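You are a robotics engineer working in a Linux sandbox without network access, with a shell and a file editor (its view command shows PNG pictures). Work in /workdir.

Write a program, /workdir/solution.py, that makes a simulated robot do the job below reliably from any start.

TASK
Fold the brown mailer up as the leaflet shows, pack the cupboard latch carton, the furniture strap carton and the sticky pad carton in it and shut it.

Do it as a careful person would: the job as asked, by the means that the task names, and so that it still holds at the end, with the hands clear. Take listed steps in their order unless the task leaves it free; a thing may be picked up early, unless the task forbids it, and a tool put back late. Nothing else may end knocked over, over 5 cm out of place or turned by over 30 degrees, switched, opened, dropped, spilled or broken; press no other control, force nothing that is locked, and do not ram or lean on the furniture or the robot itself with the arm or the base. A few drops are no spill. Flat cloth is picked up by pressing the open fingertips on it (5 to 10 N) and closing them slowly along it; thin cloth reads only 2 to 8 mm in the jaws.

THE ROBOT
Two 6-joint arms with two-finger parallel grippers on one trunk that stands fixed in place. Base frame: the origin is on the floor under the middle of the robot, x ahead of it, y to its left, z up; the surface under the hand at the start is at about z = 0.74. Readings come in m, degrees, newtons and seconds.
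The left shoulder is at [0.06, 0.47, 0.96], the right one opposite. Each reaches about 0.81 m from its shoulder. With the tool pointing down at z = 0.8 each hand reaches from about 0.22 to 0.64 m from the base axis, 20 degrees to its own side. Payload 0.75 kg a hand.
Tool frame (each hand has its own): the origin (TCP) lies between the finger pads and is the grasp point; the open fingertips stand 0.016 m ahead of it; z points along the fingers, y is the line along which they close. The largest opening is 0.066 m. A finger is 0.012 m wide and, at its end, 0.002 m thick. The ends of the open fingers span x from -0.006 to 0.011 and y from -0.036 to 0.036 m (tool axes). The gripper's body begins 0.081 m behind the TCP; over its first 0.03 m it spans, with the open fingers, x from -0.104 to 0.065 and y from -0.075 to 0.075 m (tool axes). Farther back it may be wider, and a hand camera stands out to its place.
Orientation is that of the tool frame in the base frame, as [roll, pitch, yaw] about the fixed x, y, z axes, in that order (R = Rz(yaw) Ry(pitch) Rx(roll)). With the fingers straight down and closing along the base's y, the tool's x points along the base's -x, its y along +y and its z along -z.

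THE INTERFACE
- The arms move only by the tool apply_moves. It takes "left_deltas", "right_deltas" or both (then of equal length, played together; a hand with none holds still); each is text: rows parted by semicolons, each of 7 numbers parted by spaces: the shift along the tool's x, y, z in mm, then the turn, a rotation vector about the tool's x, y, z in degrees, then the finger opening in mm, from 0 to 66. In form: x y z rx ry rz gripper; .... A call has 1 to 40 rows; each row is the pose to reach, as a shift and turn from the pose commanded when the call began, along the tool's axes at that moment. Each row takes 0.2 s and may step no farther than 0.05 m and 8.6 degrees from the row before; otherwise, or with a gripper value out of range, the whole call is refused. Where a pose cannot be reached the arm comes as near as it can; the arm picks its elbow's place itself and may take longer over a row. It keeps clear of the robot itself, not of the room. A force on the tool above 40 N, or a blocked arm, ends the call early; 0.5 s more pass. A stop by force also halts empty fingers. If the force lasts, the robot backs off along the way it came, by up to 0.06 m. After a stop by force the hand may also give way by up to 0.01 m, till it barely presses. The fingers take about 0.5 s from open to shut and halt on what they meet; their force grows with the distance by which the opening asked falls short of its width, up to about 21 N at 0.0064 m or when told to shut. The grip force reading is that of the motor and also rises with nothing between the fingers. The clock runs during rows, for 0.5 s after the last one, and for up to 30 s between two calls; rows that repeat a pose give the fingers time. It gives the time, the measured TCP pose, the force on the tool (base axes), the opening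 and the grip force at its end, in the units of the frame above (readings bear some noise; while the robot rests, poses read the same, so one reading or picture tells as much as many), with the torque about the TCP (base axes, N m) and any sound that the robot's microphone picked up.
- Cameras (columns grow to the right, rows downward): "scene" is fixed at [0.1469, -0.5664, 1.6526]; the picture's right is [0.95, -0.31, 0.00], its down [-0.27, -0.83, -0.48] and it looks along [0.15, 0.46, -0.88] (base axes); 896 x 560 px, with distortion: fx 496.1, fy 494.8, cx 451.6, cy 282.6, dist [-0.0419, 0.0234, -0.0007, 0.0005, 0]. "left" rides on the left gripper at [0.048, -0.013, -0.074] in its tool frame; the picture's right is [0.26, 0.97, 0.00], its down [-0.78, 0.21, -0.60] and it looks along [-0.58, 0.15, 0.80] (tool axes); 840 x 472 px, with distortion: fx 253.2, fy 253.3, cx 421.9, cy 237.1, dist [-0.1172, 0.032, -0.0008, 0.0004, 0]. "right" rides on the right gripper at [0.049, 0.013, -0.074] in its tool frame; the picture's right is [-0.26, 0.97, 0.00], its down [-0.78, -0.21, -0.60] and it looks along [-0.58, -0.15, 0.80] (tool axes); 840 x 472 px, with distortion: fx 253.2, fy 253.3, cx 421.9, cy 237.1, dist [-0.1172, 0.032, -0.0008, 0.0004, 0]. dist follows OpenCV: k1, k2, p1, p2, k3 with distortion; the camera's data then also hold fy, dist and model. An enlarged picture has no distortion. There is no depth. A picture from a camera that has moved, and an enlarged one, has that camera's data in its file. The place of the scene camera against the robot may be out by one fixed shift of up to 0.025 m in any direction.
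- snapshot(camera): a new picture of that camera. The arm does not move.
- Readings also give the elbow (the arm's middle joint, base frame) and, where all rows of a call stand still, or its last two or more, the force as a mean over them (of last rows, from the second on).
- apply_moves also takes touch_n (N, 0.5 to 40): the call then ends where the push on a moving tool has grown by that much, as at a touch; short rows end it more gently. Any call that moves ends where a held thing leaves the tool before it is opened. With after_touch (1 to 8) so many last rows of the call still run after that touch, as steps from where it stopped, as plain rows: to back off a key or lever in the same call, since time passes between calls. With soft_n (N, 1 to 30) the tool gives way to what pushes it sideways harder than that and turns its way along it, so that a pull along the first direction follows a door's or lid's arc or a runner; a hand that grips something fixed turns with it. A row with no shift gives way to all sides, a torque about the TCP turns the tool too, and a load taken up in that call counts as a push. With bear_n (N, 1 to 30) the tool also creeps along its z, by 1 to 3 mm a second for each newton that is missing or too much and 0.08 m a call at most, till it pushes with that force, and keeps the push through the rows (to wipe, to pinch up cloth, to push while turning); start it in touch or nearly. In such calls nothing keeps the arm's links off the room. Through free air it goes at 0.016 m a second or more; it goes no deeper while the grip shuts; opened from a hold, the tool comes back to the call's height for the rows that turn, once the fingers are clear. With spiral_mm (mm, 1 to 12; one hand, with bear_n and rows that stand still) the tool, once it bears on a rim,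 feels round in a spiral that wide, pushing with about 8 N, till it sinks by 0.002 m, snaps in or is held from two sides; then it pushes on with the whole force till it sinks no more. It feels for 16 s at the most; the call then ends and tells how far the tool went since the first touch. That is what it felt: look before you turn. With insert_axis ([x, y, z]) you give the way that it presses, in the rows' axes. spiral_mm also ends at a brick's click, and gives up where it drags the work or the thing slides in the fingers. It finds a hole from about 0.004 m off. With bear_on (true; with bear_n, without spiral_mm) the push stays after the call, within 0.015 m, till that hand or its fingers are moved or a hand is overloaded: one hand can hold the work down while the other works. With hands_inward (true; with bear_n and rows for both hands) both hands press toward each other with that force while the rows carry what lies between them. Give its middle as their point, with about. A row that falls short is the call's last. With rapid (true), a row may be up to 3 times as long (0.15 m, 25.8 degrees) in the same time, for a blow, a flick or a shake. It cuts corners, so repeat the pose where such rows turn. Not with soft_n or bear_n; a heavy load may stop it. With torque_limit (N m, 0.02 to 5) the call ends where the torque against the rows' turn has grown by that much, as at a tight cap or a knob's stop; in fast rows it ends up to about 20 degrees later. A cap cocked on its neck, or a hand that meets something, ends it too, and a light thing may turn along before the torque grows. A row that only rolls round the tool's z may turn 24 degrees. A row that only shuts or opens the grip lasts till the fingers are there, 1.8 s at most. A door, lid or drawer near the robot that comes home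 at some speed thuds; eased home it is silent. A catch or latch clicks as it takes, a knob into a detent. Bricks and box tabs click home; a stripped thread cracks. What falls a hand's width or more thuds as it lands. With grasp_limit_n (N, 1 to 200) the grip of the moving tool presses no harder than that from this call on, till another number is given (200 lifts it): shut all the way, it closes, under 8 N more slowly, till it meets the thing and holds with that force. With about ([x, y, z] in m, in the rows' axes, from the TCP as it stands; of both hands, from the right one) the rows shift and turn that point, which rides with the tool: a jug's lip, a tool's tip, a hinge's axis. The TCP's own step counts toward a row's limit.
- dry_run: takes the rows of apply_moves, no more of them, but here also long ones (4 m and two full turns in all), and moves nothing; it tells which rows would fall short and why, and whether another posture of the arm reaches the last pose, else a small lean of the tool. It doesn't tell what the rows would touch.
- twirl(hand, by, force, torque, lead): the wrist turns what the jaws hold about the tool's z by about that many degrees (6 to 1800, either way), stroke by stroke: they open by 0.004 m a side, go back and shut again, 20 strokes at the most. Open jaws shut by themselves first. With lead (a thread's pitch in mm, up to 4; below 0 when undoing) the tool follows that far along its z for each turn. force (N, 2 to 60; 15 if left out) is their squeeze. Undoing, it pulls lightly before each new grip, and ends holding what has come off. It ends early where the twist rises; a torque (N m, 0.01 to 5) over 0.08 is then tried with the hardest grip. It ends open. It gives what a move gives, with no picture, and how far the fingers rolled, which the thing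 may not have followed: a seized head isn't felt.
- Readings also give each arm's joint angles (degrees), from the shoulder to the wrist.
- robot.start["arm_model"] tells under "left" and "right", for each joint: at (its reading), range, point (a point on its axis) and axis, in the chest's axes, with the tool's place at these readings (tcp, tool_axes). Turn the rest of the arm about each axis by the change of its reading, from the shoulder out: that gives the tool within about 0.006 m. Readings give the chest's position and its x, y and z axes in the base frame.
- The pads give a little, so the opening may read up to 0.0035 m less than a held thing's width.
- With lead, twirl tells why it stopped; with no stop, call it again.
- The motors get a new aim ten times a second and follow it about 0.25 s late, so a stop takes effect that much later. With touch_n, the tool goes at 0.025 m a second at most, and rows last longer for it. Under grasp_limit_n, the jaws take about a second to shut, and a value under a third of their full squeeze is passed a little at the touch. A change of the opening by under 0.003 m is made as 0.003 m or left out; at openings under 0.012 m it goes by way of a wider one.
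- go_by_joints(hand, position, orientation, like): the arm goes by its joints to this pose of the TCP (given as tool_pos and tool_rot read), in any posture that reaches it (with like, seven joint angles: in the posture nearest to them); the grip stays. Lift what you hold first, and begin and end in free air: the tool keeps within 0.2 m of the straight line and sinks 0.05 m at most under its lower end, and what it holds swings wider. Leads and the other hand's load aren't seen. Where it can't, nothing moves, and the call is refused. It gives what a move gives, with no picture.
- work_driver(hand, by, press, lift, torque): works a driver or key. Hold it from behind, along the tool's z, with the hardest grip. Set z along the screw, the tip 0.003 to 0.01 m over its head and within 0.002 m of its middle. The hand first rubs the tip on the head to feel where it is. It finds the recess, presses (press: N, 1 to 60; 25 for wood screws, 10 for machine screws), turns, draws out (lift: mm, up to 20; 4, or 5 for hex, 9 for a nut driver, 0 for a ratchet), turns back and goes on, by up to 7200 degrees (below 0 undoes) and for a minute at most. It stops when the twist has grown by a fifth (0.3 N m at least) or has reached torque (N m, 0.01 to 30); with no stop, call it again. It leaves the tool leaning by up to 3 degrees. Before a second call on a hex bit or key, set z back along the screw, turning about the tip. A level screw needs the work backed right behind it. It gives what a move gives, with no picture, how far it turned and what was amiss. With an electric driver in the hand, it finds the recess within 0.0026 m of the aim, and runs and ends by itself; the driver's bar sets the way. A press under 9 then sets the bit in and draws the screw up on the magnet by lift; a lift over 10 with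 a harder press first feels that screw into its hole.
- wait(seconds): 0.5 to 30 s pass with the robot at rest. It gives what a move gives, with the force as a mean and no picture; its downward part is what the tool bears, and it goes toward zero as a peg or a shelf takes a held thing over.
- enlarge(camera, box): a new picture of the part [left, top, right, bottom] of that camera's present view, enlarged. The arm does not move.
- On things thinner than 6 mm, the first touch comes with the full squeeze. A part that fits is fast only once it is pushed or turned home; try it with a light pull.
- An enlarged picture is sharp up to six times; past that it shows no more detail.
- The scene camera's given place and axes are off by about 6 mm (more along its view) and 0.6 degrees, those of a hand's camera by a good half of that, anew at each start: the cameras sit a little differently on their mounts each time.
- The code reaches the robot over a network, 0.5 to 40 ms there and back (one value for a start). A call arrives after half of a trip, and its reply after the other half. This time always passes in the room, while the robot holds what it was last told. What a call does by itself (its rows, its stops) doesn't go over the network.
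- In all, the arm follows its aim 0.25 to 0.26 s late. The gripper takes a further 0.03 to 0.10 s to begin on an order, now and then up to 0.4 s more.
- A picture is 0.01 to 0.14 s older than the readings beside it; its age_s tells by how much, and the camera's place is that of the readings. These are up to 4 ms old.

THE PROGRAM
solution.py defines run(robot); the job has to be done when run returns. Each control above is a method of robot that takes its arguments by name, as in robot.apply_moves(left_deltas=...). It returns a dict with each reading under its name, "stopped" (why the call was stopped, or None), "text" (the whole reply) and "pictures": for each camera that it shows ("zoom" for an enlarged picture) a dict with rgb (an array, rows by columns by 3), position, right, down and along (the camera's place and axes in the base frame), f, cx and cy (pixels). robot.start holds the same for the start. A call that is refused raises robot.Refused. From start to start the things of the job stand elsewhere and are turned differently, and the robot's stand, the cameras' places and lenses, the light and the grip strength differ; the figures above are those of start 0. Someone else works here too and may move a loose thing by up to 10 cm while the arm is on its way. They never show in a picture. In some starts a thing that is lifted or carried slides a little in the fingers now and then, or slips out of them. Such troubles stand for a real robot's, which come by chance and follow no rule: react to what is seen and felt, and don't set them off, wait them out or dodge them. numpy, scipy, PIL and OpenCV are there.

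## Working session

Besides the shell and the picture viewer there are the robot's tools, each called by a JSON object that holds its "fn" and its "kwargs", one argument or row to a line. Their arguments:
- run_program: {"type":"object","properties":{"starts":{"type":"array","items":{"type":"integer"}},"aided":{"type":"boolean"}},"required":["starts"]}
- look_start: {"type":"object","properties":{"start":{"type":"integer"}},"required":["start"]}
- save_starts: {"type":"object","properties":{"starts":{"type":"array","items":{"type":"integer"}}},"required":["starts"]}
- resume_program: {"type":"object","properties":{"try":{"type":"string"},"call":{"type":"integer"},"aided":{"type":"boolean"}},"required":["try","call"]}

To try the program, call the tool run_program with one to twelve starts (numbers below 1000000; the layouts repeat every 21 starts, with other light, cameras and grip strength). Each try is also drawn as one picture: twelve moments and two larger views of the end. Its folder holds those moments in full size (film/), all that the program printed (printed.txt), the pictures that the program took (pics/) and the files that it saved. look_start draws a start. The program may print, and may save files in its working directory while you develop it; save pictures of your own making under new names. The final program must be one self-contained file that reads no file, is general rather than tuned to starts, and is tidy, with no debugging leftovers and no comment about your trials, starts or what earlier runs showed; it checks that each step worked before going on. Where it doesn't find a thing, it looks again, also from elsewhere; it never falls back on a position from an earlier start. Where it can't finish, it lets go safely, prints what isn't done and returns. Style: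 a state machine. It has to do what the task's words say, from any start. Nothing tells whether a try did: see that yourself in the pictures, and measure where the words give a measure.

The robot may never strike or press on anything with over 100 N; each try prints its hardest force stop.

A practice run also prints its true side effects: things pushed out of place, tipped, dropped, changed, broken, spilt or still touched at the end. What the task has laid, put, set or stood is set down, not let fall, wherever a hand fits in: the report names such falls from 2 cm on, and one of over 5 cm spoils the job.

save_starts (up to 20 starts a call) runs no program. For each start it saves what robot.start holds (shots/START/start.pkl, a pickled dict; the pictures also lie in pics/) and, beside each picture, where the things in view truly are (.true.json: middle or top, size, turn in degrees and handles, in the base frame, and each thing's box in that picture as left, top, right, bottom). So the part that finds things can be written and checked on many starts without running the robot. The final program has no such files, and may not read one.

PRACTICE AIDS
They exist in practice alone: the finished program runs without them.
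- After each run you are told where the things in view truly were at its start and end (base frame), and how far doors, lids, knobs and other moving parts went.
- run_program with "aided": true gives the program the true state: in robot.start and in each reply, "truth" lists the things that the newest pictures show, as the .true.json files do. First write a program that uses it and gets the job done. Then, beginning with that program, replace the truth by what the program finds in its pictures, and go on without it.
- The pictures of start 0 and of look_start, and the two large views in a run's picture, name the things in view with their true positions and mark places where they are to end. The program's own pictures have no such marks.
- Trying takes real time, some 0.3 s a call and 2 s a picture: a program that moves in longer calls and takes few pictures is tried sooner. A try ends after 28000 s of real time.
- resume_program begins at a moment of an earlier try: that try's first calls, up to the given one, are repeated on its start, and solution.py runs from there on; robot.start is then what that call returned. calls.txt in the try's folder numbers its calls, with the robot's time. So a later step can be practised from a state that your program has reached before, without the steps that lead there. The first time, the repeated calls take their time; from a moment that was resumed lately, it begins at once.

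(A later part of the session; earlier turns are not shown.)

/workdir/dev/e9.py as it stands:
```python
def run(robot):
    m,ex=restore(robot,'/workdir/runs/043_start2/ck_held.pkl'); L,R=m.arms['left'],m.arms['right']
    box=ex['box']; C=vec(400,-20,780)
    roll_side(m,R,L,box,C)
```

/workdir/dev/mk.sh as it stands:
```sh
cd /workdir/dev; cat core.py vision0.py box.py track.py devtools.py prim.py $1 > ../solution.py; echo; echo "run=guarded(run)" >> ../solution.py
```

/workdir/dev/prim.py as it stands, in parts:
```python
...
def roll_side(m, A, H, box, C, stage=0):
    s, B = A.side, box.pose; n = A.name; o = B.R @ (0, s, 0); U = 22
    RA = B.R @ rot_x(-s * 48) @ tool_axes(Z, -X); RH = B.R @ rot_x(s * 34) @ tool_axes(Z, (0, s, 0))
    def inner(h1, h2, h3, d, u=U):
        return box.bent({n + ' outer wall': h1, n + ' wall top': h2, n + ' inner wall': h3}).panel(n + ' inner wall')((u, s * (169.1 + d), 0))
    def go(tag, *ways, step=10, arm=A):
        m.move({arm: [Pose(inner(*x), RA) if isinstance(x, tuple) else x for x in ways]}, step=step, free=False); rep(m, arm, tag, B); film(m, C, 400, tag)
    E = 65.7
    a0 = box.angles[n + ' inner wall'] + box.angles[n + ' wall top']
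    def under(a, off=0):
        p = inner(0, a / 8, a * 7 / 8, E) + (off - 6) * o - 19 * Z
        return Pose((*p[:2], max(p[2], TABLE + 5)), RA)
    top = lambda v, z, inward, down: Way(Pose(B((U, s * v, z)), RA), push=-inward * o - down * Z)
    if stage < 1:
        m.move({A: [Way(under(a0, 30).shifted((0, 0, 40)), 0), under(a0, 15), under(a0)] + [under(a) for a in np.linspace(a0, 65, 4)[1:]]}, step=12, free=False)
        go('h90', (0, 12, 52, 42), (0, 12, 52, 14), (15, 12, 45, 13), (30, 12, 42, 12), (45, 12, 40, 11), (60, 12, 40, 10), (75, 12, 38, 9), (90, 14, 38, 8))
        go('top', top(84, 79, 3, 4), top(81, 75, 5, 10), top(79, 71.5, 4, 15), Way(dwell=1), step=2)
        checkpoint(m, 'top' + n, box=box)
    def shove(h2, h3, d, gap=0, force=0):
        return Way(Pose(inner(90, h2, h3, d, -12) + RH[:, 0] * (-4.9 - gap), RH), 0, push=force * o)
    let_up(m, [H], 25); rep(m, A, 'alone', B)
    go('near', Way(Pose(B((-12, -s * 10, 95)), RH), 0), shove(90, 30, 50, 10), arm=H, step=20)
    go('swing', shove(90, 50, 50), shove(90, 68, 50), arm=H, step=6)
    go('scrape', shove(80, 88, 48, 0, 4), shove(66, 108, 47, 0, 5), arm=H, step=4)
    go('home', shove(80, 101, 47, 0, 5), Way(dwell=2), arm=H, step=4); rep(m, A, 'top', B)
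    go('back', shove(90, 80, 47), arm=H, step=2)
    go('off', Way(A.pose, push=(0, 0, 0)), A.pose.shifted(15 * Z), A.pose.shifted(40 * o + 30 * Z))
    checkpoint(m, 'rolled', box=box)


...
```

```bash
cd /workdir/dev; cat devtools.py fake.py; cat track.py
```

```text
# ---- development helpers
import pickle, time, os, json
np.set_printoptions(precision=2, suppress=True, linewidth=170)
LOG = []


def rep(m, arm, tag='', frame=None):
    p = arm.pose.p if frame is None else frame.inverse()(arm.pose.p)
    print(tag, arm.name[0], 't%.1f' % m.reply['t'], 'tip', np.round(p, 1), 'err', np.round(arm.pose.minus(arm.goal)[:3], 1), 'F', arm.force, 'w%.1f' % arm.width)


class Counted:
    def __init__(s, robot, n=0):
        s.robot, s.n, s.start, s.Refused, s.truth = robot, n, robot.start, robot.Refused, {}
        s.note(robot.start)
    def note(s, r):
        s.fresh = set()
        for t in r.get('truth') or []:
            s.truth[t['name'].replace('brown mailer ', '')] = t; s.fresh.add(t['name'].replace('brown mailer ', ''))
    def __getattr__(s, name):
        def call(**kw):
            s.n += 1
            r = getattr(s.robot, name)(**kw)
            if r.get('pictures'): s.note(r)
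            for l in r.get('text', '').split('\n') if name in ('apply_moves', 'wait') else ():
                if l and not l.startswith(('left', 'right', 'chest', 't:')): print('TEXT', l[:110])
            return r
        return call


def checkpoint(m, name, **extra):
    m.take(m.robot.wait(seconds=0.5))
    pickle.dump(dict(n=m.robot.n, arms={k: {a: (v.__dict__ if isinstance(v, Pose) else v) for a, v in A.__dict__.items()} for k, A in m.arms.items()}, push=m.push,
                     extra={k: (v.__dict__ if isinstance(v, Pose) else dict(box=v.pose.__dict__, angles=v.angles) if isinstance(v, Mailer) else v) for k, v in extra.items()}), open(f'ck_{name}.pkl', 'wb'))
    print('CHECKPOINT', name, 'call', m.robot.n)


def restore(robot, path):
    d = pickle.load(open(path, 'rb'))
    m = Motion(Counted(robot, d['n']))
    un = lambda v: Pose(v['p'], v['R']) if isinstance(v, dict) and set(v) == {'p', 'R'} else Mailer(un(v['box']), v['angles']) if isinstance(v, dict) and 'box' in v else v
    for k, A in m.arms.items():
        now = A.joints
        A.__dict__.update({a: un(v) for a, v in d['arms'][k].items()})
        if abs(now - A.joints).max() > .2: print('MISMATCH', now - A.joints)
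    m.push = d['push']
    return m, {k: un(v) for k, v in d['extra'].items()}


def shot(m, arm, tag=''):
    r = m.robot.snapshot(camera=arm.name)
    v = View(r['pictures'][arm.name], arm.camera_pose())
    logpic(m, r['pictures'][arm.name], v.pose, tag, arm.name)
    return v


def logpic(m, pic, pose, tag, cam):
    LOG.append(dict(tag=tag, cam=cam, pic=pic, pose=(pose.p, pose.R), truth={k: m.robot.truth[k] for k in m.robot.fresh}, hands={k: (A.pose.p, A.pose.R, A.width) for k, A in m.arms.items()}))
    pickle.dump(LOG[-1], open('pic%03d.pkl' % len(LOG), 'wb'))


def angles(m):
    T = m.robot.truth; sh = lambda k: ''.join(w[0] for w in k.split()) if ' ' in k else k
    b = T.get('brown mailer')
    return ' '.join('%s=%d' % (sh(k), T[k]['now']) for k in sorted(m.robot.fresh) if 'now' in T[k] and abs(T[k]['now']) > 0.5) + (' B %.0f %.0f %.0f %.0f t%.0f' % (b['centre'][0] * 1000 - 3.7, b['centre'][1] * 1000 + 3.3, b['centre'][2] * 1000 - 741, b['yaw'] + 90.8, b['tilt']) if 'brown mailer' in m.robot.fresh else '')


SCENE = []


def film(m, P, size=420, tag=''):
    if not SCENE: SCENE.append(View(m.robot.snapshot(camera='scene')['pictures']['scene']))
    v = SCENE[0]; c = v.pixels(np.array(P, float)); w = size / np.linalg.norm(P - v.pose.p) * v.focal[0] / 2
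    r = m.robot.enlarge(camera='scene', box=[int(x) for x in (c[0] - w, c[1] - w * .625, c[0] + w, c[1] + w * .625)])
    im = np.ascontiguousarray(r['pictures']['zoom']['rgb'][:, :, ::-1])
    logpic(m, r['pictures']['zoom'], v.pose, tag, 'scene')
    cv2.imwrite('f%03d_%s.png' % (len(LOG), tag), im)
    print('  [%d %s]' % (len(LOG), tag), angles(m))


def fpose(point, R, width, which):
    return Pose(np.array(point, float) - R @ (0, which * (width / 2 + 0.85), 0), R)


def peek(m, arm, tag='', half=130):
    v = View(m.robot.start['pictures'][arm.name], arm.eye) if 'pictures' in m.robot.start and arm.name in m.robot.start['pictures'] else None
    c = vec(421.9, 237.1) + 253.2 * (lambda q: q[:2] / q[2])(arm.eye.inverse()(TIP.p))
    r = m.robot.enlarge(camera=arm.name, box=[int(x) for x in (c[0] - half, c[1] - half * .75, c[0] + half, c[1] + half * .45)])
    logpic(m, r['pictures']['zoom'], arm.camera_pose(), tag, arm.name + 'z')
    cv2.imwrite('f%03d_%s.png' % (len(LOG), tag), np.ascontiguousarray(r['pictures']['zoom']['rgb'][:, :, ::-1]))
    print('  [%d %s]' % (len(LOG), tag), angles(m))


SERVO = []
_send = Motion.send
def send(self, aims, **o):
    try: _send(self, aims, **o)
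    finally:
        for a in aims:
            SERVO.append(dict(side=a.side, aim=a.aim.copy(), q=a.joints.copy(), wanted=a.wanted.copy(), F=a.force.copy(), T=np.array(self.reply[a.name + '_ft_torque']), push=self.push[a.name].copy(), t=self.reply['t'], stopped=self.reply['stopped']))
        pickle.dump(SERVO, open('servo.pkl', 'wb'))
Motion.send = send


def truth_box(m, box, offset=None):
    """Angles from the truth; the base's pose from the truth's change since `offset` was noted."""
    for k in CREASES:
        if k in m.robot.fresh: box.angles[k] = m.robot.truth[k]['now']
    return box


def tpose(m):
    t = m.robot.truth['brown mailer']; return on_table(t['centre'][0] * 1000, t['centre'][1] * 1000, t['yaw'] + 90)


def yaw_of(P): return atan2(P.R[1, 0], P.R[0, 0])


ab=lambda n:''.join(x[0] for x in n.split()) if ' ' in n else n


def observe(m, box, arms, reach=0, seek=None, loose=None, tag='obs'):
    sights = [Sight(shot(m, A, tag), box, (A.eye, A.width)) for A in arms]
    b = seek_base(sights, box, reach, reach / 3) if reach else box
    for k, v in (seek or {}).items(): b = seek_angle(sights, b, k, v)
    b, met, doubt = refine(sights, b, dict.fromkeys(seek or {}, 5) | (loose or {}))
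    box.pose, box.angles = b.pose, b.angles
    pickle.dump((b.pose.p, b.pose.R, b.angles), open('fit%03d.pkl' % len(LOG), 'wb'))
    print('  <%d %s>' % (len(LOG), tag), '%s %.1f' % (np.round(b.pose.p[:2], 1), b.yaw), ' '.join('%s=%.0f~%.1f' % (ab(k), b.angles[k], v) for k, v in doubt.items() if k in CREASES), '%d/%d' % tuple(np.sum(list(met.values()), 0)), '|', angles(m))


def guarded(f):
    def run(robot):
        try: f(robot)
        except Exception as e:
            import traceback; tb = traceback.extract_tb(e.__traceback__)
            print('FAILED', type(e).__name__, str(e)[:300], [(t.name, t.lineno) for t in tb][1:], tb[1].line[:100])
    return run
"""Offline run of solution.py with perfect tracking; reports reach, singularities and clearances."""
import sys,pickle,types,builtins
from scipy.spatial import cKDTree
G={}; exec(open('/workdir/dev/chk.py').read(),G); parts,poly_dist=G['parts'],G['poly_dist']
src=open('/workdir/solution.py').read().replace('run=guarded(run)','')
S={'__name__':'sol'}; exec(compile(src,'solution.py','exec'),S); np=S['np']
BOX=[None]; _init=S['Mailer'].__init__
def init(s,*a,**k):
    _init(s,*a,**k)
    if sys._getframe(1).f_code.co_name in('run','restore','__init__','<lambda>'): BOX[0]=s
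S['Mailer'].__init__=init
class Rob:
    start=pickle.load(open('/workdir/shots/2/start.pkl','rb')); Refused=Exception; wait=lambda s,**k:{}
def restore(robot,path):
    d=pickle.load(open(path,'rb')); m=S['Motion'](S['Counted'](robot,0)); P=S['Pose']
    un=lambda v:P(v['p'],v['R']) if isinstance(v,dict) and set(v)=={'p','R'} else S['Mailer'](un(v['box']),v['angles']) if isinstance(v,dict) and 'box' in v else v
    for k,A in m.arms.items(): A.__dict__.update({a:un(v) for a,v in d['arms'][k].items()})
    m.push=d['push']; return m,{k:un(v) for k,v in d['extra'].items()}
ab=lambda n:''.join(x[0] for x in n.split()) if ' ' in n else n
def report(m,arm,rows,kind):
    worst={}; box=BOX[0]; other=[a for a in m.arms.values() if a is not arm][0]
    tree=cKDTree(np.vstack(list(parts(other.goal,other.opening).values())))
    def note(k,d,lim):
        if d<lim: worst[k]=min(worst.get(k,99),d)
    for q,w,*_ in rows[::max(1,len(rows)//8)]+rows[-1:]:
        P=parts(arm.pose_at(q),w); note('q5',abs(q[4]),14); note('q6room',175-abs(q[5]),10)
        for k,p in P.items():
            if k not in('tip','fing'): note(k+'/table',p[:,2].min()-740,8)
            note(k+'/plat',np.hypot(np.maximum(p[:,0]-170,0),np.maximum(p[:,2]-833,0)).min(),15)
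            note(k+'/leaf',(600+.2*(p[:,2]-740)-p[:,0]).min(),10)
            if box and k!='tip':
                for n,poly in S['PANELS'].items(): note(k+'/'+ab(n),poly_dist(poly,box.panel(n).inverse()(p)).min(),2 if k=='fing' else 7)
        note('other',tree.query(np.vstack(list(P.values())))[0].min(),15)
    if worst:
        f=sys._getframe(2); print('  !',f.f_locals.get('tag',f.f_code.co_name),f.f_lineno-(N0 if f.f_lineno>N0 else 0),kind,arm.name[0],' '.join('%s=%.0f'%x for x in worst.items()))
N0=src[:src.rindex('def run(robot)')].count('\n')
def move(m,paths,step=25.,free=True,**o):
    plans={a:m.plan(a,w,step) for a,w in paths.items()}
    for a,rows in plans.items():
        a.wanted=a.joints=a.aim=rows[-1][0]; a.opening=a.width=rows[-1][1]; m.push[a.name]=rows[-1][2]
    for a,rows in plans.items(): report(m,a,rows,'move')
def swing(m,a,pose,near=None):
    q=a.joints_for(pose,a.wanted if near is None else near)
    if q is None or (abs(q[[3,5]])>172).any(): raise S['Trouble']('swing %s %s'%(pose.p,q))
    rows=[(a.wanted+(q-a.wanted)*t,a.opening) for t in np.linspace(0,1,9)]; a.wanted=a.joints=a.aim=q; report(m,a,rows,'swing')
M=S['Motion']; M.move=move; M.swing=swing; M.settle=lambda *a,**k:None
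nop=lambda *a,**k:None
S.update(restore=restore,film=nop,peek=nop,shot=nop,rep=nop,checkpoint=nop,observe=nop,true_box=lambda m,b:b.pose,print=print if len(sys.argv)>1 else nop,FAKE=True)
try: S['run'](Rob())
except Exception as e:
    import traceback; print('FAILED',repr(e),[(t.name,t.lineno-(N0 if t.lineno>N0 else 0)) for t in traceback.extract_tb(e.__traceback__)][1:])
else: print('ok')


# ---------------------------------------------------------------- following the mailer in pictures

PANEL_NAMES = list(PANELS)
CREASE_NAMES = list(CREASES)
FINGER_PARTS = [[(-2.3, 0, 16), (7.5, 0, 16), (7.5, 1.7, 16), (-2.3, 1.7, 16), (-20, 4.5, -33), (15, 4, -25), (15, 20, -25), (-20, 24, -33)],
                [(x, y, z) for x, z in ((-20, -33), (16, -31), (24, -41), (24, -60), (-25, -60)) for y in (4, 29)],
                [(x, y, z) for x in (-25, 18) for y, z in ((5, -52), (24, -52), (32, -66), (5, -66))]]


def depth_in(corners, points):
    """How deep the points lie inside a convex, clockwise polygon."""
    inward = unit(np.roll(corners, -1, 0) - corners) @ [[0, -1], [1, 0]]
    return (points @ inward.T - np.sum(corners * inward, 1)).min(-1)


def hangs_on(name, crease):
    return name == crease or (name != "base" and hangs_on(CREASES[name][0], crease))


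def mailer_edges():
    """Points on the cut edges and on both sides of each crease: place, direction, way out, panel and crease (-1 for a cut)."""
    points, along, outward = (a[:, :2] for a in BLANK_EDGES)
    panel = np.argmax([depth_in(PANELS[name], points - 1.5 * outward) for name in PANEL_NAMES], 0)
    parts = [(points, along, outward, panel, np.full(len(points), -1))]
    for index, (name, (parent, at, out)) in enumerate(CREASES.items()):
        ends = PANELS[name][np.abs((PANELS[name] - at) @ out) < 0.1]
        points, along = along_edges(ends, 4.0)
        for owner, sign in ((parent, 1), (name, -1)):
            parts.append((points, along, np.tile(vec(*out) * sign, (len(points), 1)),
                          np.full(len(points), PANEL_NAMES.index(owner)), np.full(len(points), index)))
    return [np.concatenate(p) for p in zip(*parts)]


EDGE_POINT, EDGE_ALONG, EDGE_OUT, EDGE_PANEL, EDGE_CREASE = mailer_edges()
MOVES_WITH = {crease: np.array([hangs_on(name, crease) for name in PANEL_NAMES]) for crease in CREASES}


class Sight:
    """A view prepared for finding the edges of the card."""
    DIRECTIONS = 16

    def __init__(self, view, box, hand=None):
        self.view = view
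        self.hidden = np.zeros((300, 600), np.uint8)
        if hand:
            eye, width = hand
            self.hidden[195:] = 1
            for part in FINGER_PARTS:
                for mirror in (vec(1, 1, 1), vec(1, -1, 1)):
                    corners = self.bearing(eye.inverse()((np.array(part) + (0, width / 2, 0)) * mirror))
                    cv2.fillConvexPoly(self.hidden, cv2.convexHull(corners), 1)
            self.hidden = cv2.dilate(self.hidden, np.ones((5, 5), np.uint8))
        logs = np.log(view.smooth + 4)
        soft = cv2.GaussianBlur(logs, (0, 0), 1.0)
        red, yellow = soft[..., 0] - soft[..., 1], soft[..., 1] - soft[..., 2]
        self.shade = logs[..., :2].mean(-1)
        inner = np.vstack([box.panel(name)(np.c_[(corners + corners.mean(0) * k) / (1 + k), np.full(len(corners), CARD)])
                           for name, corners in PANELS.items() for k in (0.4, 1, 3)])
        pixels = view.pixels(inner[self.shows(inner)])
        self.card = np.zeros_like(red)
        if len(pixels) > 5:
            red, yellow = red - np.median(sample(red, pixels)), yellow - np.percentile(sample(yellow, pixels), 35)
            self.card = np.float32(np.clip((yellow + 0.085) / 0.04, 0, 1) * np.clip((0.13 - np.abs(red)) / 0.04, 0, 1) * (yellow < 0.45))
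        self.distance = self.edge_distances()

    @staticmethod
    def bearing(local):
        return np.int32(np.clip(local[..., :2] / np.maximum(local[..., 2:], 1), -20, 20) * 100 + (300, 150))

    def shows(self, points):
        local = self.view.pose.inverse()(points)
        column, row = np.clip(self.bearing(local), 0, (599, 299)).T
        return (local[:, 2] > 25) & (self.hidden[row, column] == 0) & self.view.inside(self.view.pixels(points), 5)

    def edge_distances(self):
        """For each direction, the distance to the nearest edge that has card behind it."""
        dx, dy = (cv2.Sobel(self.shade, cv2.CV_32F, *order) / 8 for order in ((1, 0), (0, 1)))
        rows, columns = np.nonzero(cv2.Canny(np.int16(dx * 10000), np.int16(dy * 10000), 250, 450, L2gradient=True))
        pixels, normals = np.c_[columns, rows], unit(np.c_[dx[rows, columns], dy[rows, columns]])
        maps = np.ones((self.DIRECTIONS, *self.shade.shape), np.uint8)
        for out in (normals, -normals) if len(rows) else ():
            backed = self.card[tuple(np.clip(np.int32(pixels - 3 * out + 0.5), 0, np.array(self.shade.shape[::-1]) - 1).T[::-1])] > 0.5
            direction = atan2(out[:, 1], out[:, 0]) * self.DIRECTIONS / 360
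            for nearby in (np.floor(direction), np.ceil(direction)):
                maps[nearby[backed].astype(int) % self.DIRECTIONS, rows[backed], columns[backed]] = 0
        return np.array([cv2.distanceTransform(m, cv2.DIST_L2, 3) for m in maps])

    def edges(self, box):
        """The mailer's edge points that this view should show: points, directions, ways out and their indices."""
        poses = [box.panel(name) for name in PANEL_NAMES]
        R, p = np.array([q.R for q in poses])[EDGE_PANEL], np.array([q.p for q in poses])[EDGE_PANEL]
        eye = self.view.pose.p
        above = np.sum((eye - p) * R[:, :, 2], 1) > CARD / 2
        points, along, out = (np.einsum("nij,nj->ni", R[:, :, :2], flat) for flat in (EDGE_POINT, EDGE_ALONG, EDGE_OUT))
        points = points + p + R[:, :, 2] * (CARD * above)[:, None]
        bent = np.array([abs(box.angles[name]) > 35 for name in CREASE_NAMES] + [True])[EDGE_CREASE]
        facing = np.abs(np.sum(unit(points - eye) * R[:, :, 2], 1)) > 0.15
        index = np.flatnonzero(bent & facing & self.shows(points) & self.shows(points + 2 * out))
        covered, backed = np.zeros(len(index), bool), np.zeros(len(index), bool)
        for k, (name, pose) in enumerate(zip(PANEL_NAMES, poses)):
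            local = pose.inverse()
            start = local(eye)
            for reach in (-2.5, 2.5):
                rays = local(points[index] + reach * out[index]) - start
                t = (CARD / 2 - start[2]) / np.where(np.abs(rays[:, 2]) < 1e-6, 1e-6, rays[:, 2])
                hit = (EDGE_PANEL[index] != k) & (t > 0) & (depth_in(PANELS[name], start[:2] + rays[:, :2] * t[:, None]) > 0)
                covered |= hit & (t < 1) & ((reach < 0) | (t < 0.96))
                backed |= hit & (reach > 0)
        index = index[~covered & ~(backed & (EDGE_CREASE[index] >= 0))]
        return points[index], along[index], out[index], index

    def closeness(self, points, along, out, blur):
        """How near each point lies to a like edge of the picture, from 0 to 1; `blur` is in millimetres."""
        pixels, normals = self.view.normals(points.reshape(-1, 3), along.reshape(-1, 3), out.reshape(-1, 3))
        direction = np.int32(np.round(atan2(normals[:, 1], normals[:, 0]) * self.DIRECTIONS / 360)) % self.DIRECTIONS
        column, row = np.int32(np.clip(pixels + 0.5, 0, np.array(self.shade.shape[::-1]) - 1)).T
        scale = np.maximum(blur * self.view.focal[0] / np.linalg.norm(points.reshape(-1, 3) - self.view.pose.p, axis=1), 1.5)
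        return (np.exp(-0.5 * (self.distance[direction, row, column] / scale) ** 2) * self.view.inside(pixels)).reshape(points.shape[:-1])

    def steps(self, pixels, normals, radius):
        """Where along each normal the card most likely ends, and how clearly."""
        s = np.arange(-radius - 3, radius + 3.01, 0.5)
        line = pixels[:, None] + normals[:, None] * s[:, None]
        shade, card = sample(self.shade, line), sample(self.card, line)
        drop = shade[:, 3:-9] - shade[:, 9:-3]
        strength, s = np.where(drop > 0, drop, -0.6 * drop) * card[:, :-12], s[6:-6]
        k = np.clip(np.argmax(np.sqrt(strength) * np.exp(-0.7 * (s / radius) ** 2), 1), 1, len(s) - 2)
        before, peak, after = (strength[np.arange(len(k)), k + i] for i in (-1, 0, 1))
        return s[k] + 0.25 * np.clip((before - after) / np.minimum(before - 2 * peak + after, -1e-6), -2, 2), peak


def seek_base(sights, box, reach, swivel):
    """The best place of the whole mailer on a grid around the one supposed."""
    step = max(reach / 6, 1.5)
    shifts = np.array([(a, b, 0) for a in np.arange(-6, 7) for b in np.arange(-6, 7) if a * a + b * b < 42]) * step
    turns = np.linspace(-swivel, swivel, 2 * int(np.ceil(2.2 * swivel / step)) + 1)
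    score = np.zeros((len(turns), len(shifts)))
    for sight in sights:
        points, along, out, index = (a[::2] for a in sight.edges(box))
        for k, angle in enumerate(turns if len(index) else ()):
            R = rot_z(angle)
            moved = (points - box.pose.p) @ R.T + box.pose.p + shifts[:, None]
            score[k] += sight.closeness(moved, *(np.broadcast_to(v @ R.T, moved.shape) for v in (along, out)), 0.7 * step).sum(1)
    k, j = np.unravel_index(np.argmax(score * (1 - 0.05 * np.sum(shifts ** 2, 1) / (6 * step) ** 2)), score.shape)
    return Mailer(box.pose.nudged(np.r_[shifts[j], 0, 0, turns[k]]), box.angles)


def seek_angle(sights, box, crease, span):
    """The angle of one crease, within `span` of the one supposed, at which most edges are met."""
    def score(angle):
        total = -0.01 * abs(angle - box.angles[crease])
        for sight in sights:
            points, along, out, index = sight.edges(box.bent({crease: angle}))
            if len(index):
                total += np.sum(sight.closeness(points, along, out, 2.0) - 0.3)
        return total

    return box.bent({crease: max(box.angles[crease] + np.linspace(-span, span, 2 * int(span / 3) + 1), key=score)})


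def refine(sights, box, loose, sure=(6, 6, 3)):
    """Fits the base's place and the creases in `loose` (name: spread) to the edges; each camera may be a little off."""
    names = list(loose)
    spread = np.r_[sure, [loose[name] for name in names], np.tile([0.4] * 3 + [0.15] * 3, len(sights))]
    x, first, yaw = np.zeros(len(spread)), 3 + len(names), box.yaw

    def model():
        return Mailer(on_table(*(box.pose.p[:2] + x[:2]), yaw + x[2]), box.angles | {n: box.angles[n] + d for n, d in zip(names, x[3:])})

    for radius in (7, 5, 3, 2.5, 2.5):
        now, rows, offsets, panels, clear = model(), [], [], [], []
        for k, sight in enumerate(sights):
            points, along, out, index = sight.edges(now)
            if not len(index):
                continue
            own, view = slice(first + 6 * k, first + 6 * k + 6), sight.view
            camera = view.pose.nudged(x[own])
            pixels, normals = view.normals(points, along, out, camera)
            gain = np.stack([np.sum((view.pixels(points + 0.05 * e, camera) - pixels) * normals, 1) / 0.05 for e in np.eye(3)], 1)
            J = np.zeros((len(index), len(x)))
            J[:, :2], J[:, 2] = gain[:, :2], np.radians(np.cross(points - now.pose.p, gain)[:, 2])
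            for j, name in enumerate(names):
                pivot, axis = now.hinge(name)
                J[:, 3 + j] = np.radians(np.cross(points - pivot, gain) @ axis) * MOVES_WITH[name][EDGE_PANEL[index]]
            J[:, own] = -np.c_[gain, np.radians(np.cross(points - camera.p, gain))]
            offset, strength = sight.steps(pixels, normals, radius)
            rows, offsets, panels, clear = rows + [J], offsets + [offset], panels + [EDGE_PANEL[index]], clear + [strength > 0.08]
        if not rows:
            return box, {}, {}
        J, offsets, panels, clear = (np.concatenate(a) for a in (rows, offsets, panels, clear))
        step, rest, information = robust_step(J[clear], offsets[clear], max(0.8, radius / 4), np.diag(1 / spread ** 2), x)
        x += step
    clear[clear] = np.abs(rest) < 1.3
    met = {name: (int(clear[panels == k].sum()), int((panels == k).sum())) for k, name in enumerate(PANEL_NAMES)}
    doubt = np.sqrt(np.diag(np.linalg.inv(information / 4 + np.diag(1 / spread ** 2))))
    return model(), met, dict(zip(["x", "y", "yaw"] + names, doubt))
```

```bash
cd /workdir/dev; cat vision0.py; cat e1.py e7.py e8.py e10.py; ls /workdir /workdir/start0 /workdir/start0/pics
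```

```text
# ---------------------------------------------------------------- pictures

class View:
    """A picture with the pose and the lens of its camera."""

    def __init__(self, picture, pose=None):
        self.rgb = np.asarray(picture["rgb"])
        axes = np.array([picture["right"], picture["down"], picture["along"]], float).T
        self.pose = pose or Pose(np.array(picture["position"], float) * 1000, Rotation.from_matrix(axes).as_matrix())
        self.focal = vec(picture["f"], picture.get("fy", picture["f"]))
        self.centre = vec(picture["cx"], picture["cy"])
        self.lens = np.array(picture.get("dist") if picture.get("dist") is not None else np.zeros(5), float)
        self.smooth = cv2.GaussianBlur(self.rgb.astype(np.float32), (0, 0), 0.7)
        self.tan = self.smooth @ np.float32([0.6, 1.0, -1.1])

    def pixels(self, points, pose=None):
        pose = pose or self.pose
        local = (points - pose.p) @ pose.R
        depth = np.maximum(local[..., 2], 1.0)
        x, y = np.clip(local[..., 0] / depth, -3, 3), np.clip(local[..., 1] / depth, -3, 3)
        k1, k2, p1, p2, k3 = self.lens
        r2 = x * x + y * y
        radial = 1 + r2 * (k1 + r2 * (k2 + r2 * k3))
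        return np.stack([x * radial + 2 * p1 * x * y + p2 * (r2 + 2 * x * x),
                         y * radial + p1 * (r2 + 2 * y * y) + 2 * p2 * x * y], -1) * self.focal + self.centre

    def inside(self, pixels, margin=3):
        height, width = self.tan.shape
        return ((pixels > margin) & (pixels < vec(width, height) - 1 - margin)).all(-1)

    def normals(self, points, along, outward, pose=None):
        """Pixels of edge points, and the edges' unit normals in the picture, on the side of `outward`."""
        pixels = self.pixels(points, pose)
        t = self.pixels(points + 0.1 * along, pose) - pixels
        n = np.stack([-t[:, 1], t[:, 0]], 1) / (np.linalg.norm(t, axis=1, keepdims=True) + 1e-12)
        side = np.sum(n * (self.pixels(points + 0.1 * outward, pose) - pixels), 1)
        return pixels, n * np.where(side < 0, -1, 1)[:, None]


def sample(image, pixels):
    flat = pixels.reshape(-1, pixels.shape[-2], 2).astype(np.float32)
    values = cv2.remap(image, flat, None, cv2.INTER_LINEAR, borderMode=cv2.BORDER_REPLICATE)
    return values.reshape(pixels.shape[:-1] + image.shape[2:])


def seek_steps(image, pixels, normals, radius, bright):
    """Where along each normal the image steps down from above `bright`, and by how much."""
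    s = np.arange(-radius - 2, radius + 2.01, 0.5)
    v = sample(image, pixels[:, None] + normals[:, None] * s[:, None])
    drop, s = (v[:, 2:-6] - v[:, 6:-2]) * (v[:, :-8] > bright), s[4:-4]
    k = np.clip(np.argmax(drop * np.exp(-0.7 * (s / radius) ** 2), 1), 1, len(s) - 2)
    before, peak, after = (drop[np.arange(len(k)), k + i] for i in (-1, 0, 1))
    curve = np.minimum(before - 2 * peak + after, -1e-6)
    return s[k] + 0.5 * np.clip(0.5 * (before - after) / curve, -1, 1), peak


def robust_step(J, offsets, noise, prior, x):
    """One step of a robust linear fit, drawn toward x = 0 by the information `prior`."""
    step = np.zeros(len(x))
    for i in range(8):
        weights = (1 + ((offsets - J @ step) / noise) ** 2) ** (-1 if i < 3 else -2) / noise ** 2
        information = (J * weights[:, None]).T @ J
        step = np.linalg.solve(information + prior, (J * weights[:, None]).T @ offsets - prior @ x)
    return step, offsets - J @ step, information


def along_edges(corners, step, shortest=4.5):
    """Points along a polyline, with its direction at each."""
    points, directions = [], []
    for a, b in zip(corners[:-1], corners[1:]):
        length = np.linalg.norm(b - a)
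        count = max(1, int(length / step)) if length >= shortest else 0
        points += [a + (b - a) * (i + 0.5) / count for i in range(count)]
        directions += [(b - a) / length] * count
    return np.reshape(points, (-1, len(corners[0]))), np.reshape(directions, (-1, len(corners[0])))


def fit_camera(view, pose, points, along, outward, spread, radii):
    """Moves the camera till the edges given lie on steps from tan to dark; gives its pose, the edges met and their information."""
    bright, x, prior = np.percentile(view.tan, 97), np.zeros(6), np.diag(1 / np.asarray(spread, float) ** 2)
    for radius in radii:
        now = pose.nudged(x)
        pixels, normals = view.normals(points, along, outward, now)
        seen = np.flatnonzero(view.inside(pixels))
        if len(seen) < 20:
            return pose, 0, 1, np.zeros((6, 6))
        offsets, strength = seek_steps(view.tan, pixels[seen], normals[seen], radius, 0.7 * bright)
        seen, offsets = seen[strength > 0.12 * bright], offsets[strength > 0.12 * bright]
        J = np.stack([np.sum((view.pixels(points[seen], now.nudged(0.01 * e)) - pixels[seen]) * normals[seen], 1) / 0.01
                      for e in np.eye(6)], 1)
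        step, rest, information = robust_step(J, offsets, max(0.5, radius / 5), prior, x)
        x += step
    return pose.nudged(x), int((np.abs(rest) < 1).sum()), max(len(rest), 1), information


# ---------------------------------------------------------------- hand cameras against the fingers

def finger_edges(width):
    """Points on the open fingers' outline as the hand camera sees it, in the tool's frame."""
    lines = [((7.5, 0, 16), (-2.3, -0.1, 15.6), (0, 1, 0)),
             ((-2.3, -0.1, 15.6), (-13.0, 2.9, -13.6), (1, 0, 0)),
             ((7.6, 1.7, 15.9), (12.0, 11.8, -6.7), (-1, 0, 0))]
    parts = []
    for mirror in (vec(1, 1, 1), vec(1, -1, 1)):
        for a, b, inward in lines:
            points, along = along_edges((np.array([a, b]) + (0, width / 2, 0)) * mirror, 1.0)
            parts.append((points[1:-1], along[1:-1], np.tile(inward * mirror, (len(points) - 2, 1))))
    return [np.vstack(p) for p in zip(*parts)]


def fit_eye(arm, view):
    """Finds the hand camera's true place on the gripper from the open fingers, seen against the card."""
    points, along, inward = finger_edges(arm.width)
    coarse = cv2.GaussianBlur(view.tan, (0, 0), 3)

    def contrast(shift):
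        pixels, normals = view.normals(points[::3], along[::3], inward[::3], arm.eye.shifted(shift))
        v = sample(coarse, np.stack([pixels - 3 * normals, pixels + 3 * normals], 1))
        return np.mean(v[:, 0] - v[:, 1])

    shifts = [arm.eye.R @ (a, b, c) for a in range(-10, 11, 2) for b in range(-10, 11, 2) for c in range(-16, 17, 4)]
    start = arm.eye.shifted(max(shifts, key=contrast))
    eye, met, tried, _ = fit_camera(view, start, points, along, inward, [5] * 3 + [0.15] * 3, (8, 5, 3, 2, 2))
    return (eye, met) if met > 0.6 * len(points) else (None, met)


# ---------------------------------------------------------------- the flat blank

CARD = 2.8
HALF_OUTLINE = np.array([
    (-115, 0), (-117.5, 7), (-125.4, 10.5), (-125.4, 90.7), (-123.1, 90.7), (-121.7, 116), (-107.9, 141.5), (-63, 141.5),
    (-59.6, 138), (-59.6, 93), (-57.9, 96), (-57.9, 163.5), (-53.6, 163.5), (-51, 234.8), (51, 234.8), (53.6, 163.5),
    (57.9, 163.5), (57.9, 96), (59.6, 93), (59.6, 138), (63, 141.5), (107.9, 141.5), (121.7, 116), (123.1, 90.7),
    (125.8, 90.7), (125.8, 82.5), (128.5, 82.5), (129, 90), (132.5, 100), (146, 119), (160, 131.5), (174, 141), (207.3, 141),
    (228, 82.5), (235.3, 82.5), (235.3, 77), (278, 77), (288, 74), (295, 67), (297.5, 57), (297.5, 0)])
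OUTLINE = np.vstack([HALF_OUTLINE, (HALF_OUTLINE * (1, -1))[-2::-1]])
SLOT = np.array([(17.8, 83.7), (41.3, 83.7), (41.3, 88.5), (17.8, 88.5), (17.8, 83.7)])
SLOTS = [(SLOT * (a, b))[::a * b] for a in (1, -1) for b in (1, -1)]


def blank_edges():
    points, along = (np.vstack(p) for p in zip(*(along_edges(line, 4.0) for line in [OUTLINE] + SLOTS)))
    keep = ~((np.abs(points[:, 1]) > 234) & (np.abs(np.abs(points[:, 0]) - 29.5) < 12.5))
    along = np.c_[along, np.zeros(len(along))][keep]
    return np.c_[points, np.full(len(points), CARD)][keep], along, np.cross(Z, along)


BLANK_EDGES = blank_edges()


def camera_over_blank(view, blank, spread=(10, 10, 10, 3.5, 3.5, 3.5), radii=(30, 30, 22, 16, 12, 8, 6, 4, 3, 3, 3)):
    """The camera's pose in the flat blank's frame, with the fit's information, or None."""
    pose, met, tried, information = fit_camera(view, blank.inverse() * view.pose, *BLANK_EDGES, spread, radii)
    return (pose, information) if met >= 120 and met > 0.8 * tried else None


def calibrate(arms, sights, blank):
    """Fits both arms' errors and the blank's place to the sights: (arm, joints, camera pose over the blank, information)."""
    floor = np.diag(np.repeat([0.3, 0.07], 3) ** 2)
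    weights = [np.linalg.cholesky(np.linalg.inv(np.linalg.inv(s[3] + 1e-6 * np.eye(6)) + floor)).T for s in sights]

    def misfits(x):
        flat = on_table(*x[36:]).inverse()
        return np.array([w @ (flat * arm.pose_at(q, x[:18] if arm is arms[0] else x[18:36]) * TIP.inverse() * arm.eye).minus(seen)
                         for (arm, q, seen, _), w in zip(sights, weights)])

    def costs(x):
        return np.r_[misfits(x).ravel(), x[:36] / np.tile(CALIBRATION_SPREAD, 2)]

    x = np.r_[arms[0].calibration, arms[1].calibration, blank.p[:2], atan2(blank.R[1, 0], blank.R[0, 0])]
    x = least_squares(costs, x, method="lm").x
    x = least_squares(costs, x, loss="soft_l1", f_scale=2.5).x
    arms[0].calibration, arms[1].calibration = x[:18], x[18:36]
    return on_table(*x[36:]), np.sqrt((misfits(x) ** 2).mean(1))
def run(robot):
    robot=Counted(robot); m=Motion(robot); L,R=m.arms['left'],m.arms['right']
    t=robot.truth['brown mailer']; blank=on_table(t['centre'][0]*1000,t['centre'][1]*1000,t['yaw']+90)
    m.swing(R,Pose((300,-400,940),grip_axes(180)))
    sights=[]
    for A,s in ((L,1),(R,-1)):
        for k,(x,y,z,yaw,lx,ly) in enumerate([(340,90,830,120,0,5),(300,60,880,170,-5,0),(380,40,800,130,-15,20),(300,120,790,90,0,25),(400,120,840,60,15,0),(440,80,800,10,10,10),(280,30,800,190,15,5),(350,160,870,100,0,-15),(330,60,790,40,-10,15)]):
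            P=Pose((x,y*s+blank.p[1]/2,z),grip_axes(s*yaw,lx,s*ly))
            try: m.move({A:[Way(P,66)]},step=35)
            except Trouble as e: print(k,e); continue
            rep(m,A); m.settle(A); rep(m,A,'    s')
            v=shot(m,A)
            if k==0:
                eye,met=fit_eye(A,v); print('eye',met,eye.p,turn_vector(eye.R@A.eye.R.T)); A.eye=eye; v.pose=A.camera_pose()
            f=camera_over_blank(v,blank)
            if f: sights.append((A,A.joints.copy(),*f))
            else: print('no fit',k)
        m.move({A:[Pose((330,300*s,900),grip_axes(140*s))]},step=35)
    blank,mis=calibrate([L,R],sights,blank); print(blank.p,atan2(blank.R[1,0],blank.R[0,0]),mis,L.calibration,R.calibration,sep='\n')
    checkpoint(m,'cal',blank=blank)
def run(robot):
    m,ex=restore(robot,'/workdir/runs/024_start2/ck_front.pkl'); L,R=m.arms['left'],m.arms['right']
    box=Mailer(ex['blank'],{'back wall':80,'left back ear':-25,'right back ear':-12}); C=vec(390,0,780); B=box.pose
    m.move({L:[L.goal.shifted((0,130,0)),B*Pose((-100,150,60),tool_axes((0,.15,1),(-1,0,0)))],R:[B*Pose((-12,-130,110),tool_axes((0,-.15,1),(0,-1,0)))]})
    observe(m,box,[L,R],10)
    fold_wall(m,box,'front',C)
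    observe(m,box,[L,R],30,loose={'front wall':5})
    checkpoint(m,'front',box=box)
def run(robot):
    m,ex=restore(robot,'/workdir/runs/026_start2/ck_front.pkl'); L,R=m.arms['left'],m.arms['right']
    box=ex['box']; box.angles['front wall']=77; box.angles['left front ear']=-5; C=vec(390,0,780); B=box.pose
    m.move({L:[L.goal.shifted((0,0,60))]})
    for A,H in ((L,R),(R,L)):
        hold_base(m,H,box)
        observe(m,box,[H,A],12)
        for end in ('front','back'):
            fold_ear(m,A,box,end,C); box.angles[f'{A.name} {end} ear']=90
        film(m,C,500,'ears')
        m.move({A:[Pose(box.pose((0,230*A.side,120)),A.goal.R),Way(box.pose*Pose((0,200*A.side,130),tool_axes((0,.25*A.side,1),(0,A.side,0))),roomy=True)]})
        if A is L:
            let_up(m,[H],110); m.move({H:[H.goal.shifted((0,180*H.side,20))]})
    observe(m,box,[L,R],6,loose={k:5 for k in CREASES if 'ear' in k or k in('front wall','back wall')})
    checkpoint(m,'ears',box=box)
def run(robot):
    m,ex=restore(robot,'/workdir/runs/041_start2/ck_squeezed.pkl'); H,A=m.arms['left'],m.arms['right']
    box=ex['box']; C=vec(400,-20,780); s, B = A.side, box.pose; n = A.name; o = B.R @ (0, s, 0)
    def go(tag, *ways, step=10):
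        m.move({A: ways}, step=step, free=False); rep(m, A, tag, B); film(m, C, 400, tag)
    def two(lean, inward, down, v, z, roll=90, w=0):
        R = B.R @ rot_y(-17) @ rot_x(-s * lean) @ tool_axes(Z, (-cos(roll), s * sin(roll), 0))
        return Way(Pose(B((0, s * v, z)), R), w, push=-inward * o - down * Z)
    m.move({H:[Pose(H.goal.p,B.R@rot_x(-15)@B.R.T@H.goal.R)]},step=3,free=False)
    go('free', two(5,0,0,82,42,0,40), two(10,0,0,82,70,0,60), two(15,0,0,110,110,0,60), two(30,0,0,170,110,45,30), two(35,0,0,170,85))
    go('corner', two(35,0,0,145,62), two(30,0,0,125,72), two(25,0,0,105,77),two(20,3,4,90,77), step=8)
    go('top', two(5,5,10,87.5,75), step=4)
    go('top', two(-5,3,13,86,73), step=4)
    go('top', two(-12,2,17,85,71), step=4)
    go('top', two(-15,2,22,85,70), step=4)
    checkpoint(m,'top',box=box)
    go('off', Way(A.pose, push=(0, 0, 0)), two(0,0,0,90,85), two(20,0,0,130,110), two(20,0,0,150,120,45,30), two(20,0,0,150,120,0,64))
/workdir:
dev
pics
poses.npy
runs
shots
solution.py
start0
v

/workdir/start0:
pics

/workdir/start0/pics:
000_left.json
000_left.png
000_right.json
000_right.png
000_scene.json
000_scene.png
```

```bash
cd /workdir/dev; sed -i 's/rot_x(s \* 34) @ tool_axes(Z, (0, s, 0))/rot_x(s * 29) @ tool_axes(Z, (0, s, 0))/' prim.py; sh mk.sh e9.py; python3 fake.py; cat chk.py | head -40
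```

```text
  ! roll_side 1048 move r fing/riw=-0
  ! h90 1040 move r fing/riw=-1
  ! let_up 926 move l rail/llw=-1
  ! near 1040 move l rail/llw=-1 rail/lid=-1 rail/tf=-1
  ! swing 1040 move l rail/lid=-1 dummy/lfe=4
  ! scrape 1040 move l rail/lid=-1 dummy/lfe=6 other=9
  ! home 1040 move l rail/lid=-1 other=5 fing/rfe=1
  ! back 1040 move l rail/lid=-1 other=6
  ! off 1040 move r other=12
ok
for _f in ('core','vision0','box'): exec(open('/workdir/dev/%s.py'%_f).read())
np.set_printoptions(precision=1, suppress=True, linewidth=170)
def _fr(z0,x0,y0,z1,x1,y1,n=5):
    P=[]
    for t in np.linspace(0,1,max(2,int(abs(z1-z0)/5))):
        xa=np.array(x0)*(1-t)+np.array(x1)*t; ya=np.array(y0)*(1-t)+np.array(y1)*t; z=-(z0*(1-t)+z1*t)
        nx=max(2,int(abs(xa[1]-xa[0])/6)+1); ny=max(2,int(abs(ya[1]-ya[0])/6)+1)
        for i,x in enumerate(np.linspace(*xa,nx)):
            for j,y in enumerate(np.linspace(*ya,ny)):
                if i in(0,nx-1) or j in(0,ny-1) or t in(0,1): P.append((x,y,z))
    return np.array(P)
_FING=np.vstack([_fr(0,(-4.9,4.9),(0,1.7),50,(-25,22),(4.9,24)),_fr(50,(-25,22),(4.9,24),81,(-28,25),(8,37))])
_BODY={'rail':_fr(81,(-22,18),(-75,75),110,(-22,18),(-75,75)),'cam':_fr(90,(25,63),(-22,22),125,(25,63),(-22,22)),
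 'dummy':_fr(116,(-107,-30),(-22,22),156,(-107,-30),(-22,22)),'wrist':_fr(110,(-30,30),(-32,32),235,(-30,30),(-32,32))}
def parts(pose,w):
    F=np.vstack([_FING+(0,w/2,0),(_FING+(0,w/2,0))*(1,-1,1)])
    d={'tip':F[F[:,2]>-12],'fing':F[F[:,2]<=-12]}|_BODY
    return {k:pose(v) for k,v in d.items()}
def poly_dist(poly,Q):
    a=poly;b=np.roll(poly,-1,0);e=b-a
    t=np.clip(((Q[:,None,:2]-a)*e).sum(-1)/(e*e).sum(-1),0,1); d=np.linalg.norm(Q[:,None,:2]-a-t[...,None]*e,axis=-1).min(1)
    cr=e[:,0]*(Q[:,None,1]-a[:,1])-e[:,1]*(Q[:,None,0]-a[:,0]); ins=(cr<=0).all(1)|(cr>=0).all(1)
    return np.hypot(np.where(ins,0,d),Q[:,2]-1.4)-1.4
NEAR={1:vec(45,0,100,0,70,0),-1:vec(45,0,100,0,70,0)}
def check(tag,side,pose,w,box=None,other=None,lim=12,skip=(),leaf=600):
    q=backward(side,pose*TIP.inverse(),NEAR[side]); out=[]
    if q is not None: NEAR[side]=q
    P=parts(pose,w)
    for k,p in P.items():
        if k!='tip' and p[:,2].min()-TABLE<lim: out.append('%s/table %.0f'%(k,p[:,2].min()-TABLE))
        d=np.hypot(np.maximum(p[:,0]-170,0),np.maximum(p[:,2]-833,0)).min()
        if d<lim+10: out.append('%s/platform %.0f'%(k,d))
        d=(leaf+0.2*(p[:,2]-TABLE)-p[:,0]).min()
        if d<lim: out.append('%s/leaflet %.0f'%(k,d))
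        if box:
            for n,poly in PANELS.items():
                if n in skip: continue
                d=poly_dist(poly,box.panel(n).inverse()(p)).min()
                if d<(lim if k not in('tip','fing') else 3): out.append('%s/%s %.0f'%(k,''.join(x[0] for x in n.split()) if ' ' in n else n,d))
    if other:
```

View /workdir/start0/pics/000_scene.png

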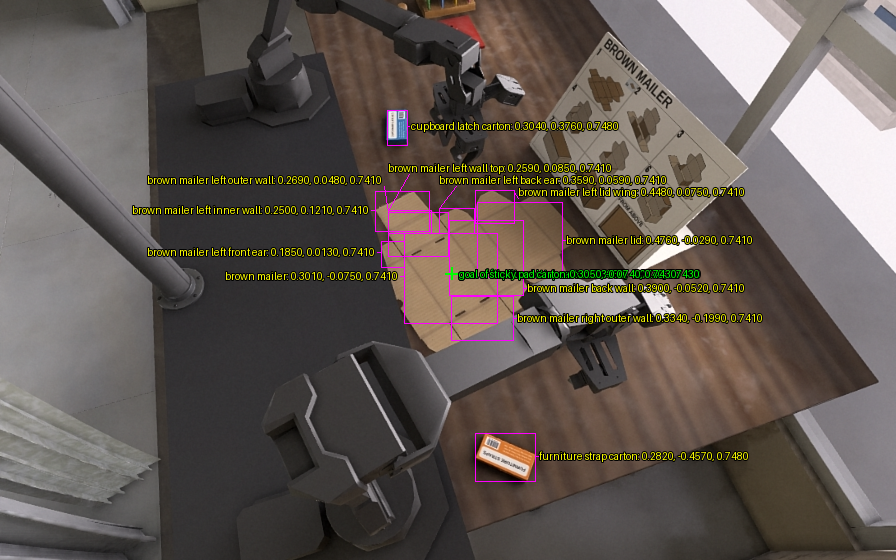

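```bash
cd /workdir/dev; sed -i 's/inner(90, h2, h3, d, -12)/inner(90, h2, h3, d, -20)/; s/B((-12, -s \* 10, 95))/B((-20, -s * 10, 95))/' prim.py; sh mk.sh e9.py; python3 fake.py
```

```text
  ! roll_side 1048 move r fing/riw=-0
  ! h90 1040 move r fing/riw=-1
  ! let_up 926 move l rail/llw=-1
  ! near 1040 move l rail/llw=-1 rail/lid=-1 rail/tf=-1
  ! swing 1040 move l rail/lid=0 dummy/lfe=4
  ! scrape 1040 move l rail/lid=0 dummy/lfe=6 other=14
  ! home 1040 move l rail/lid=0 other=10 fing/rfe=1
  ! back 1040 move l rail/lid=0 other=12
  ! off 1040 move r other=12
ok
```

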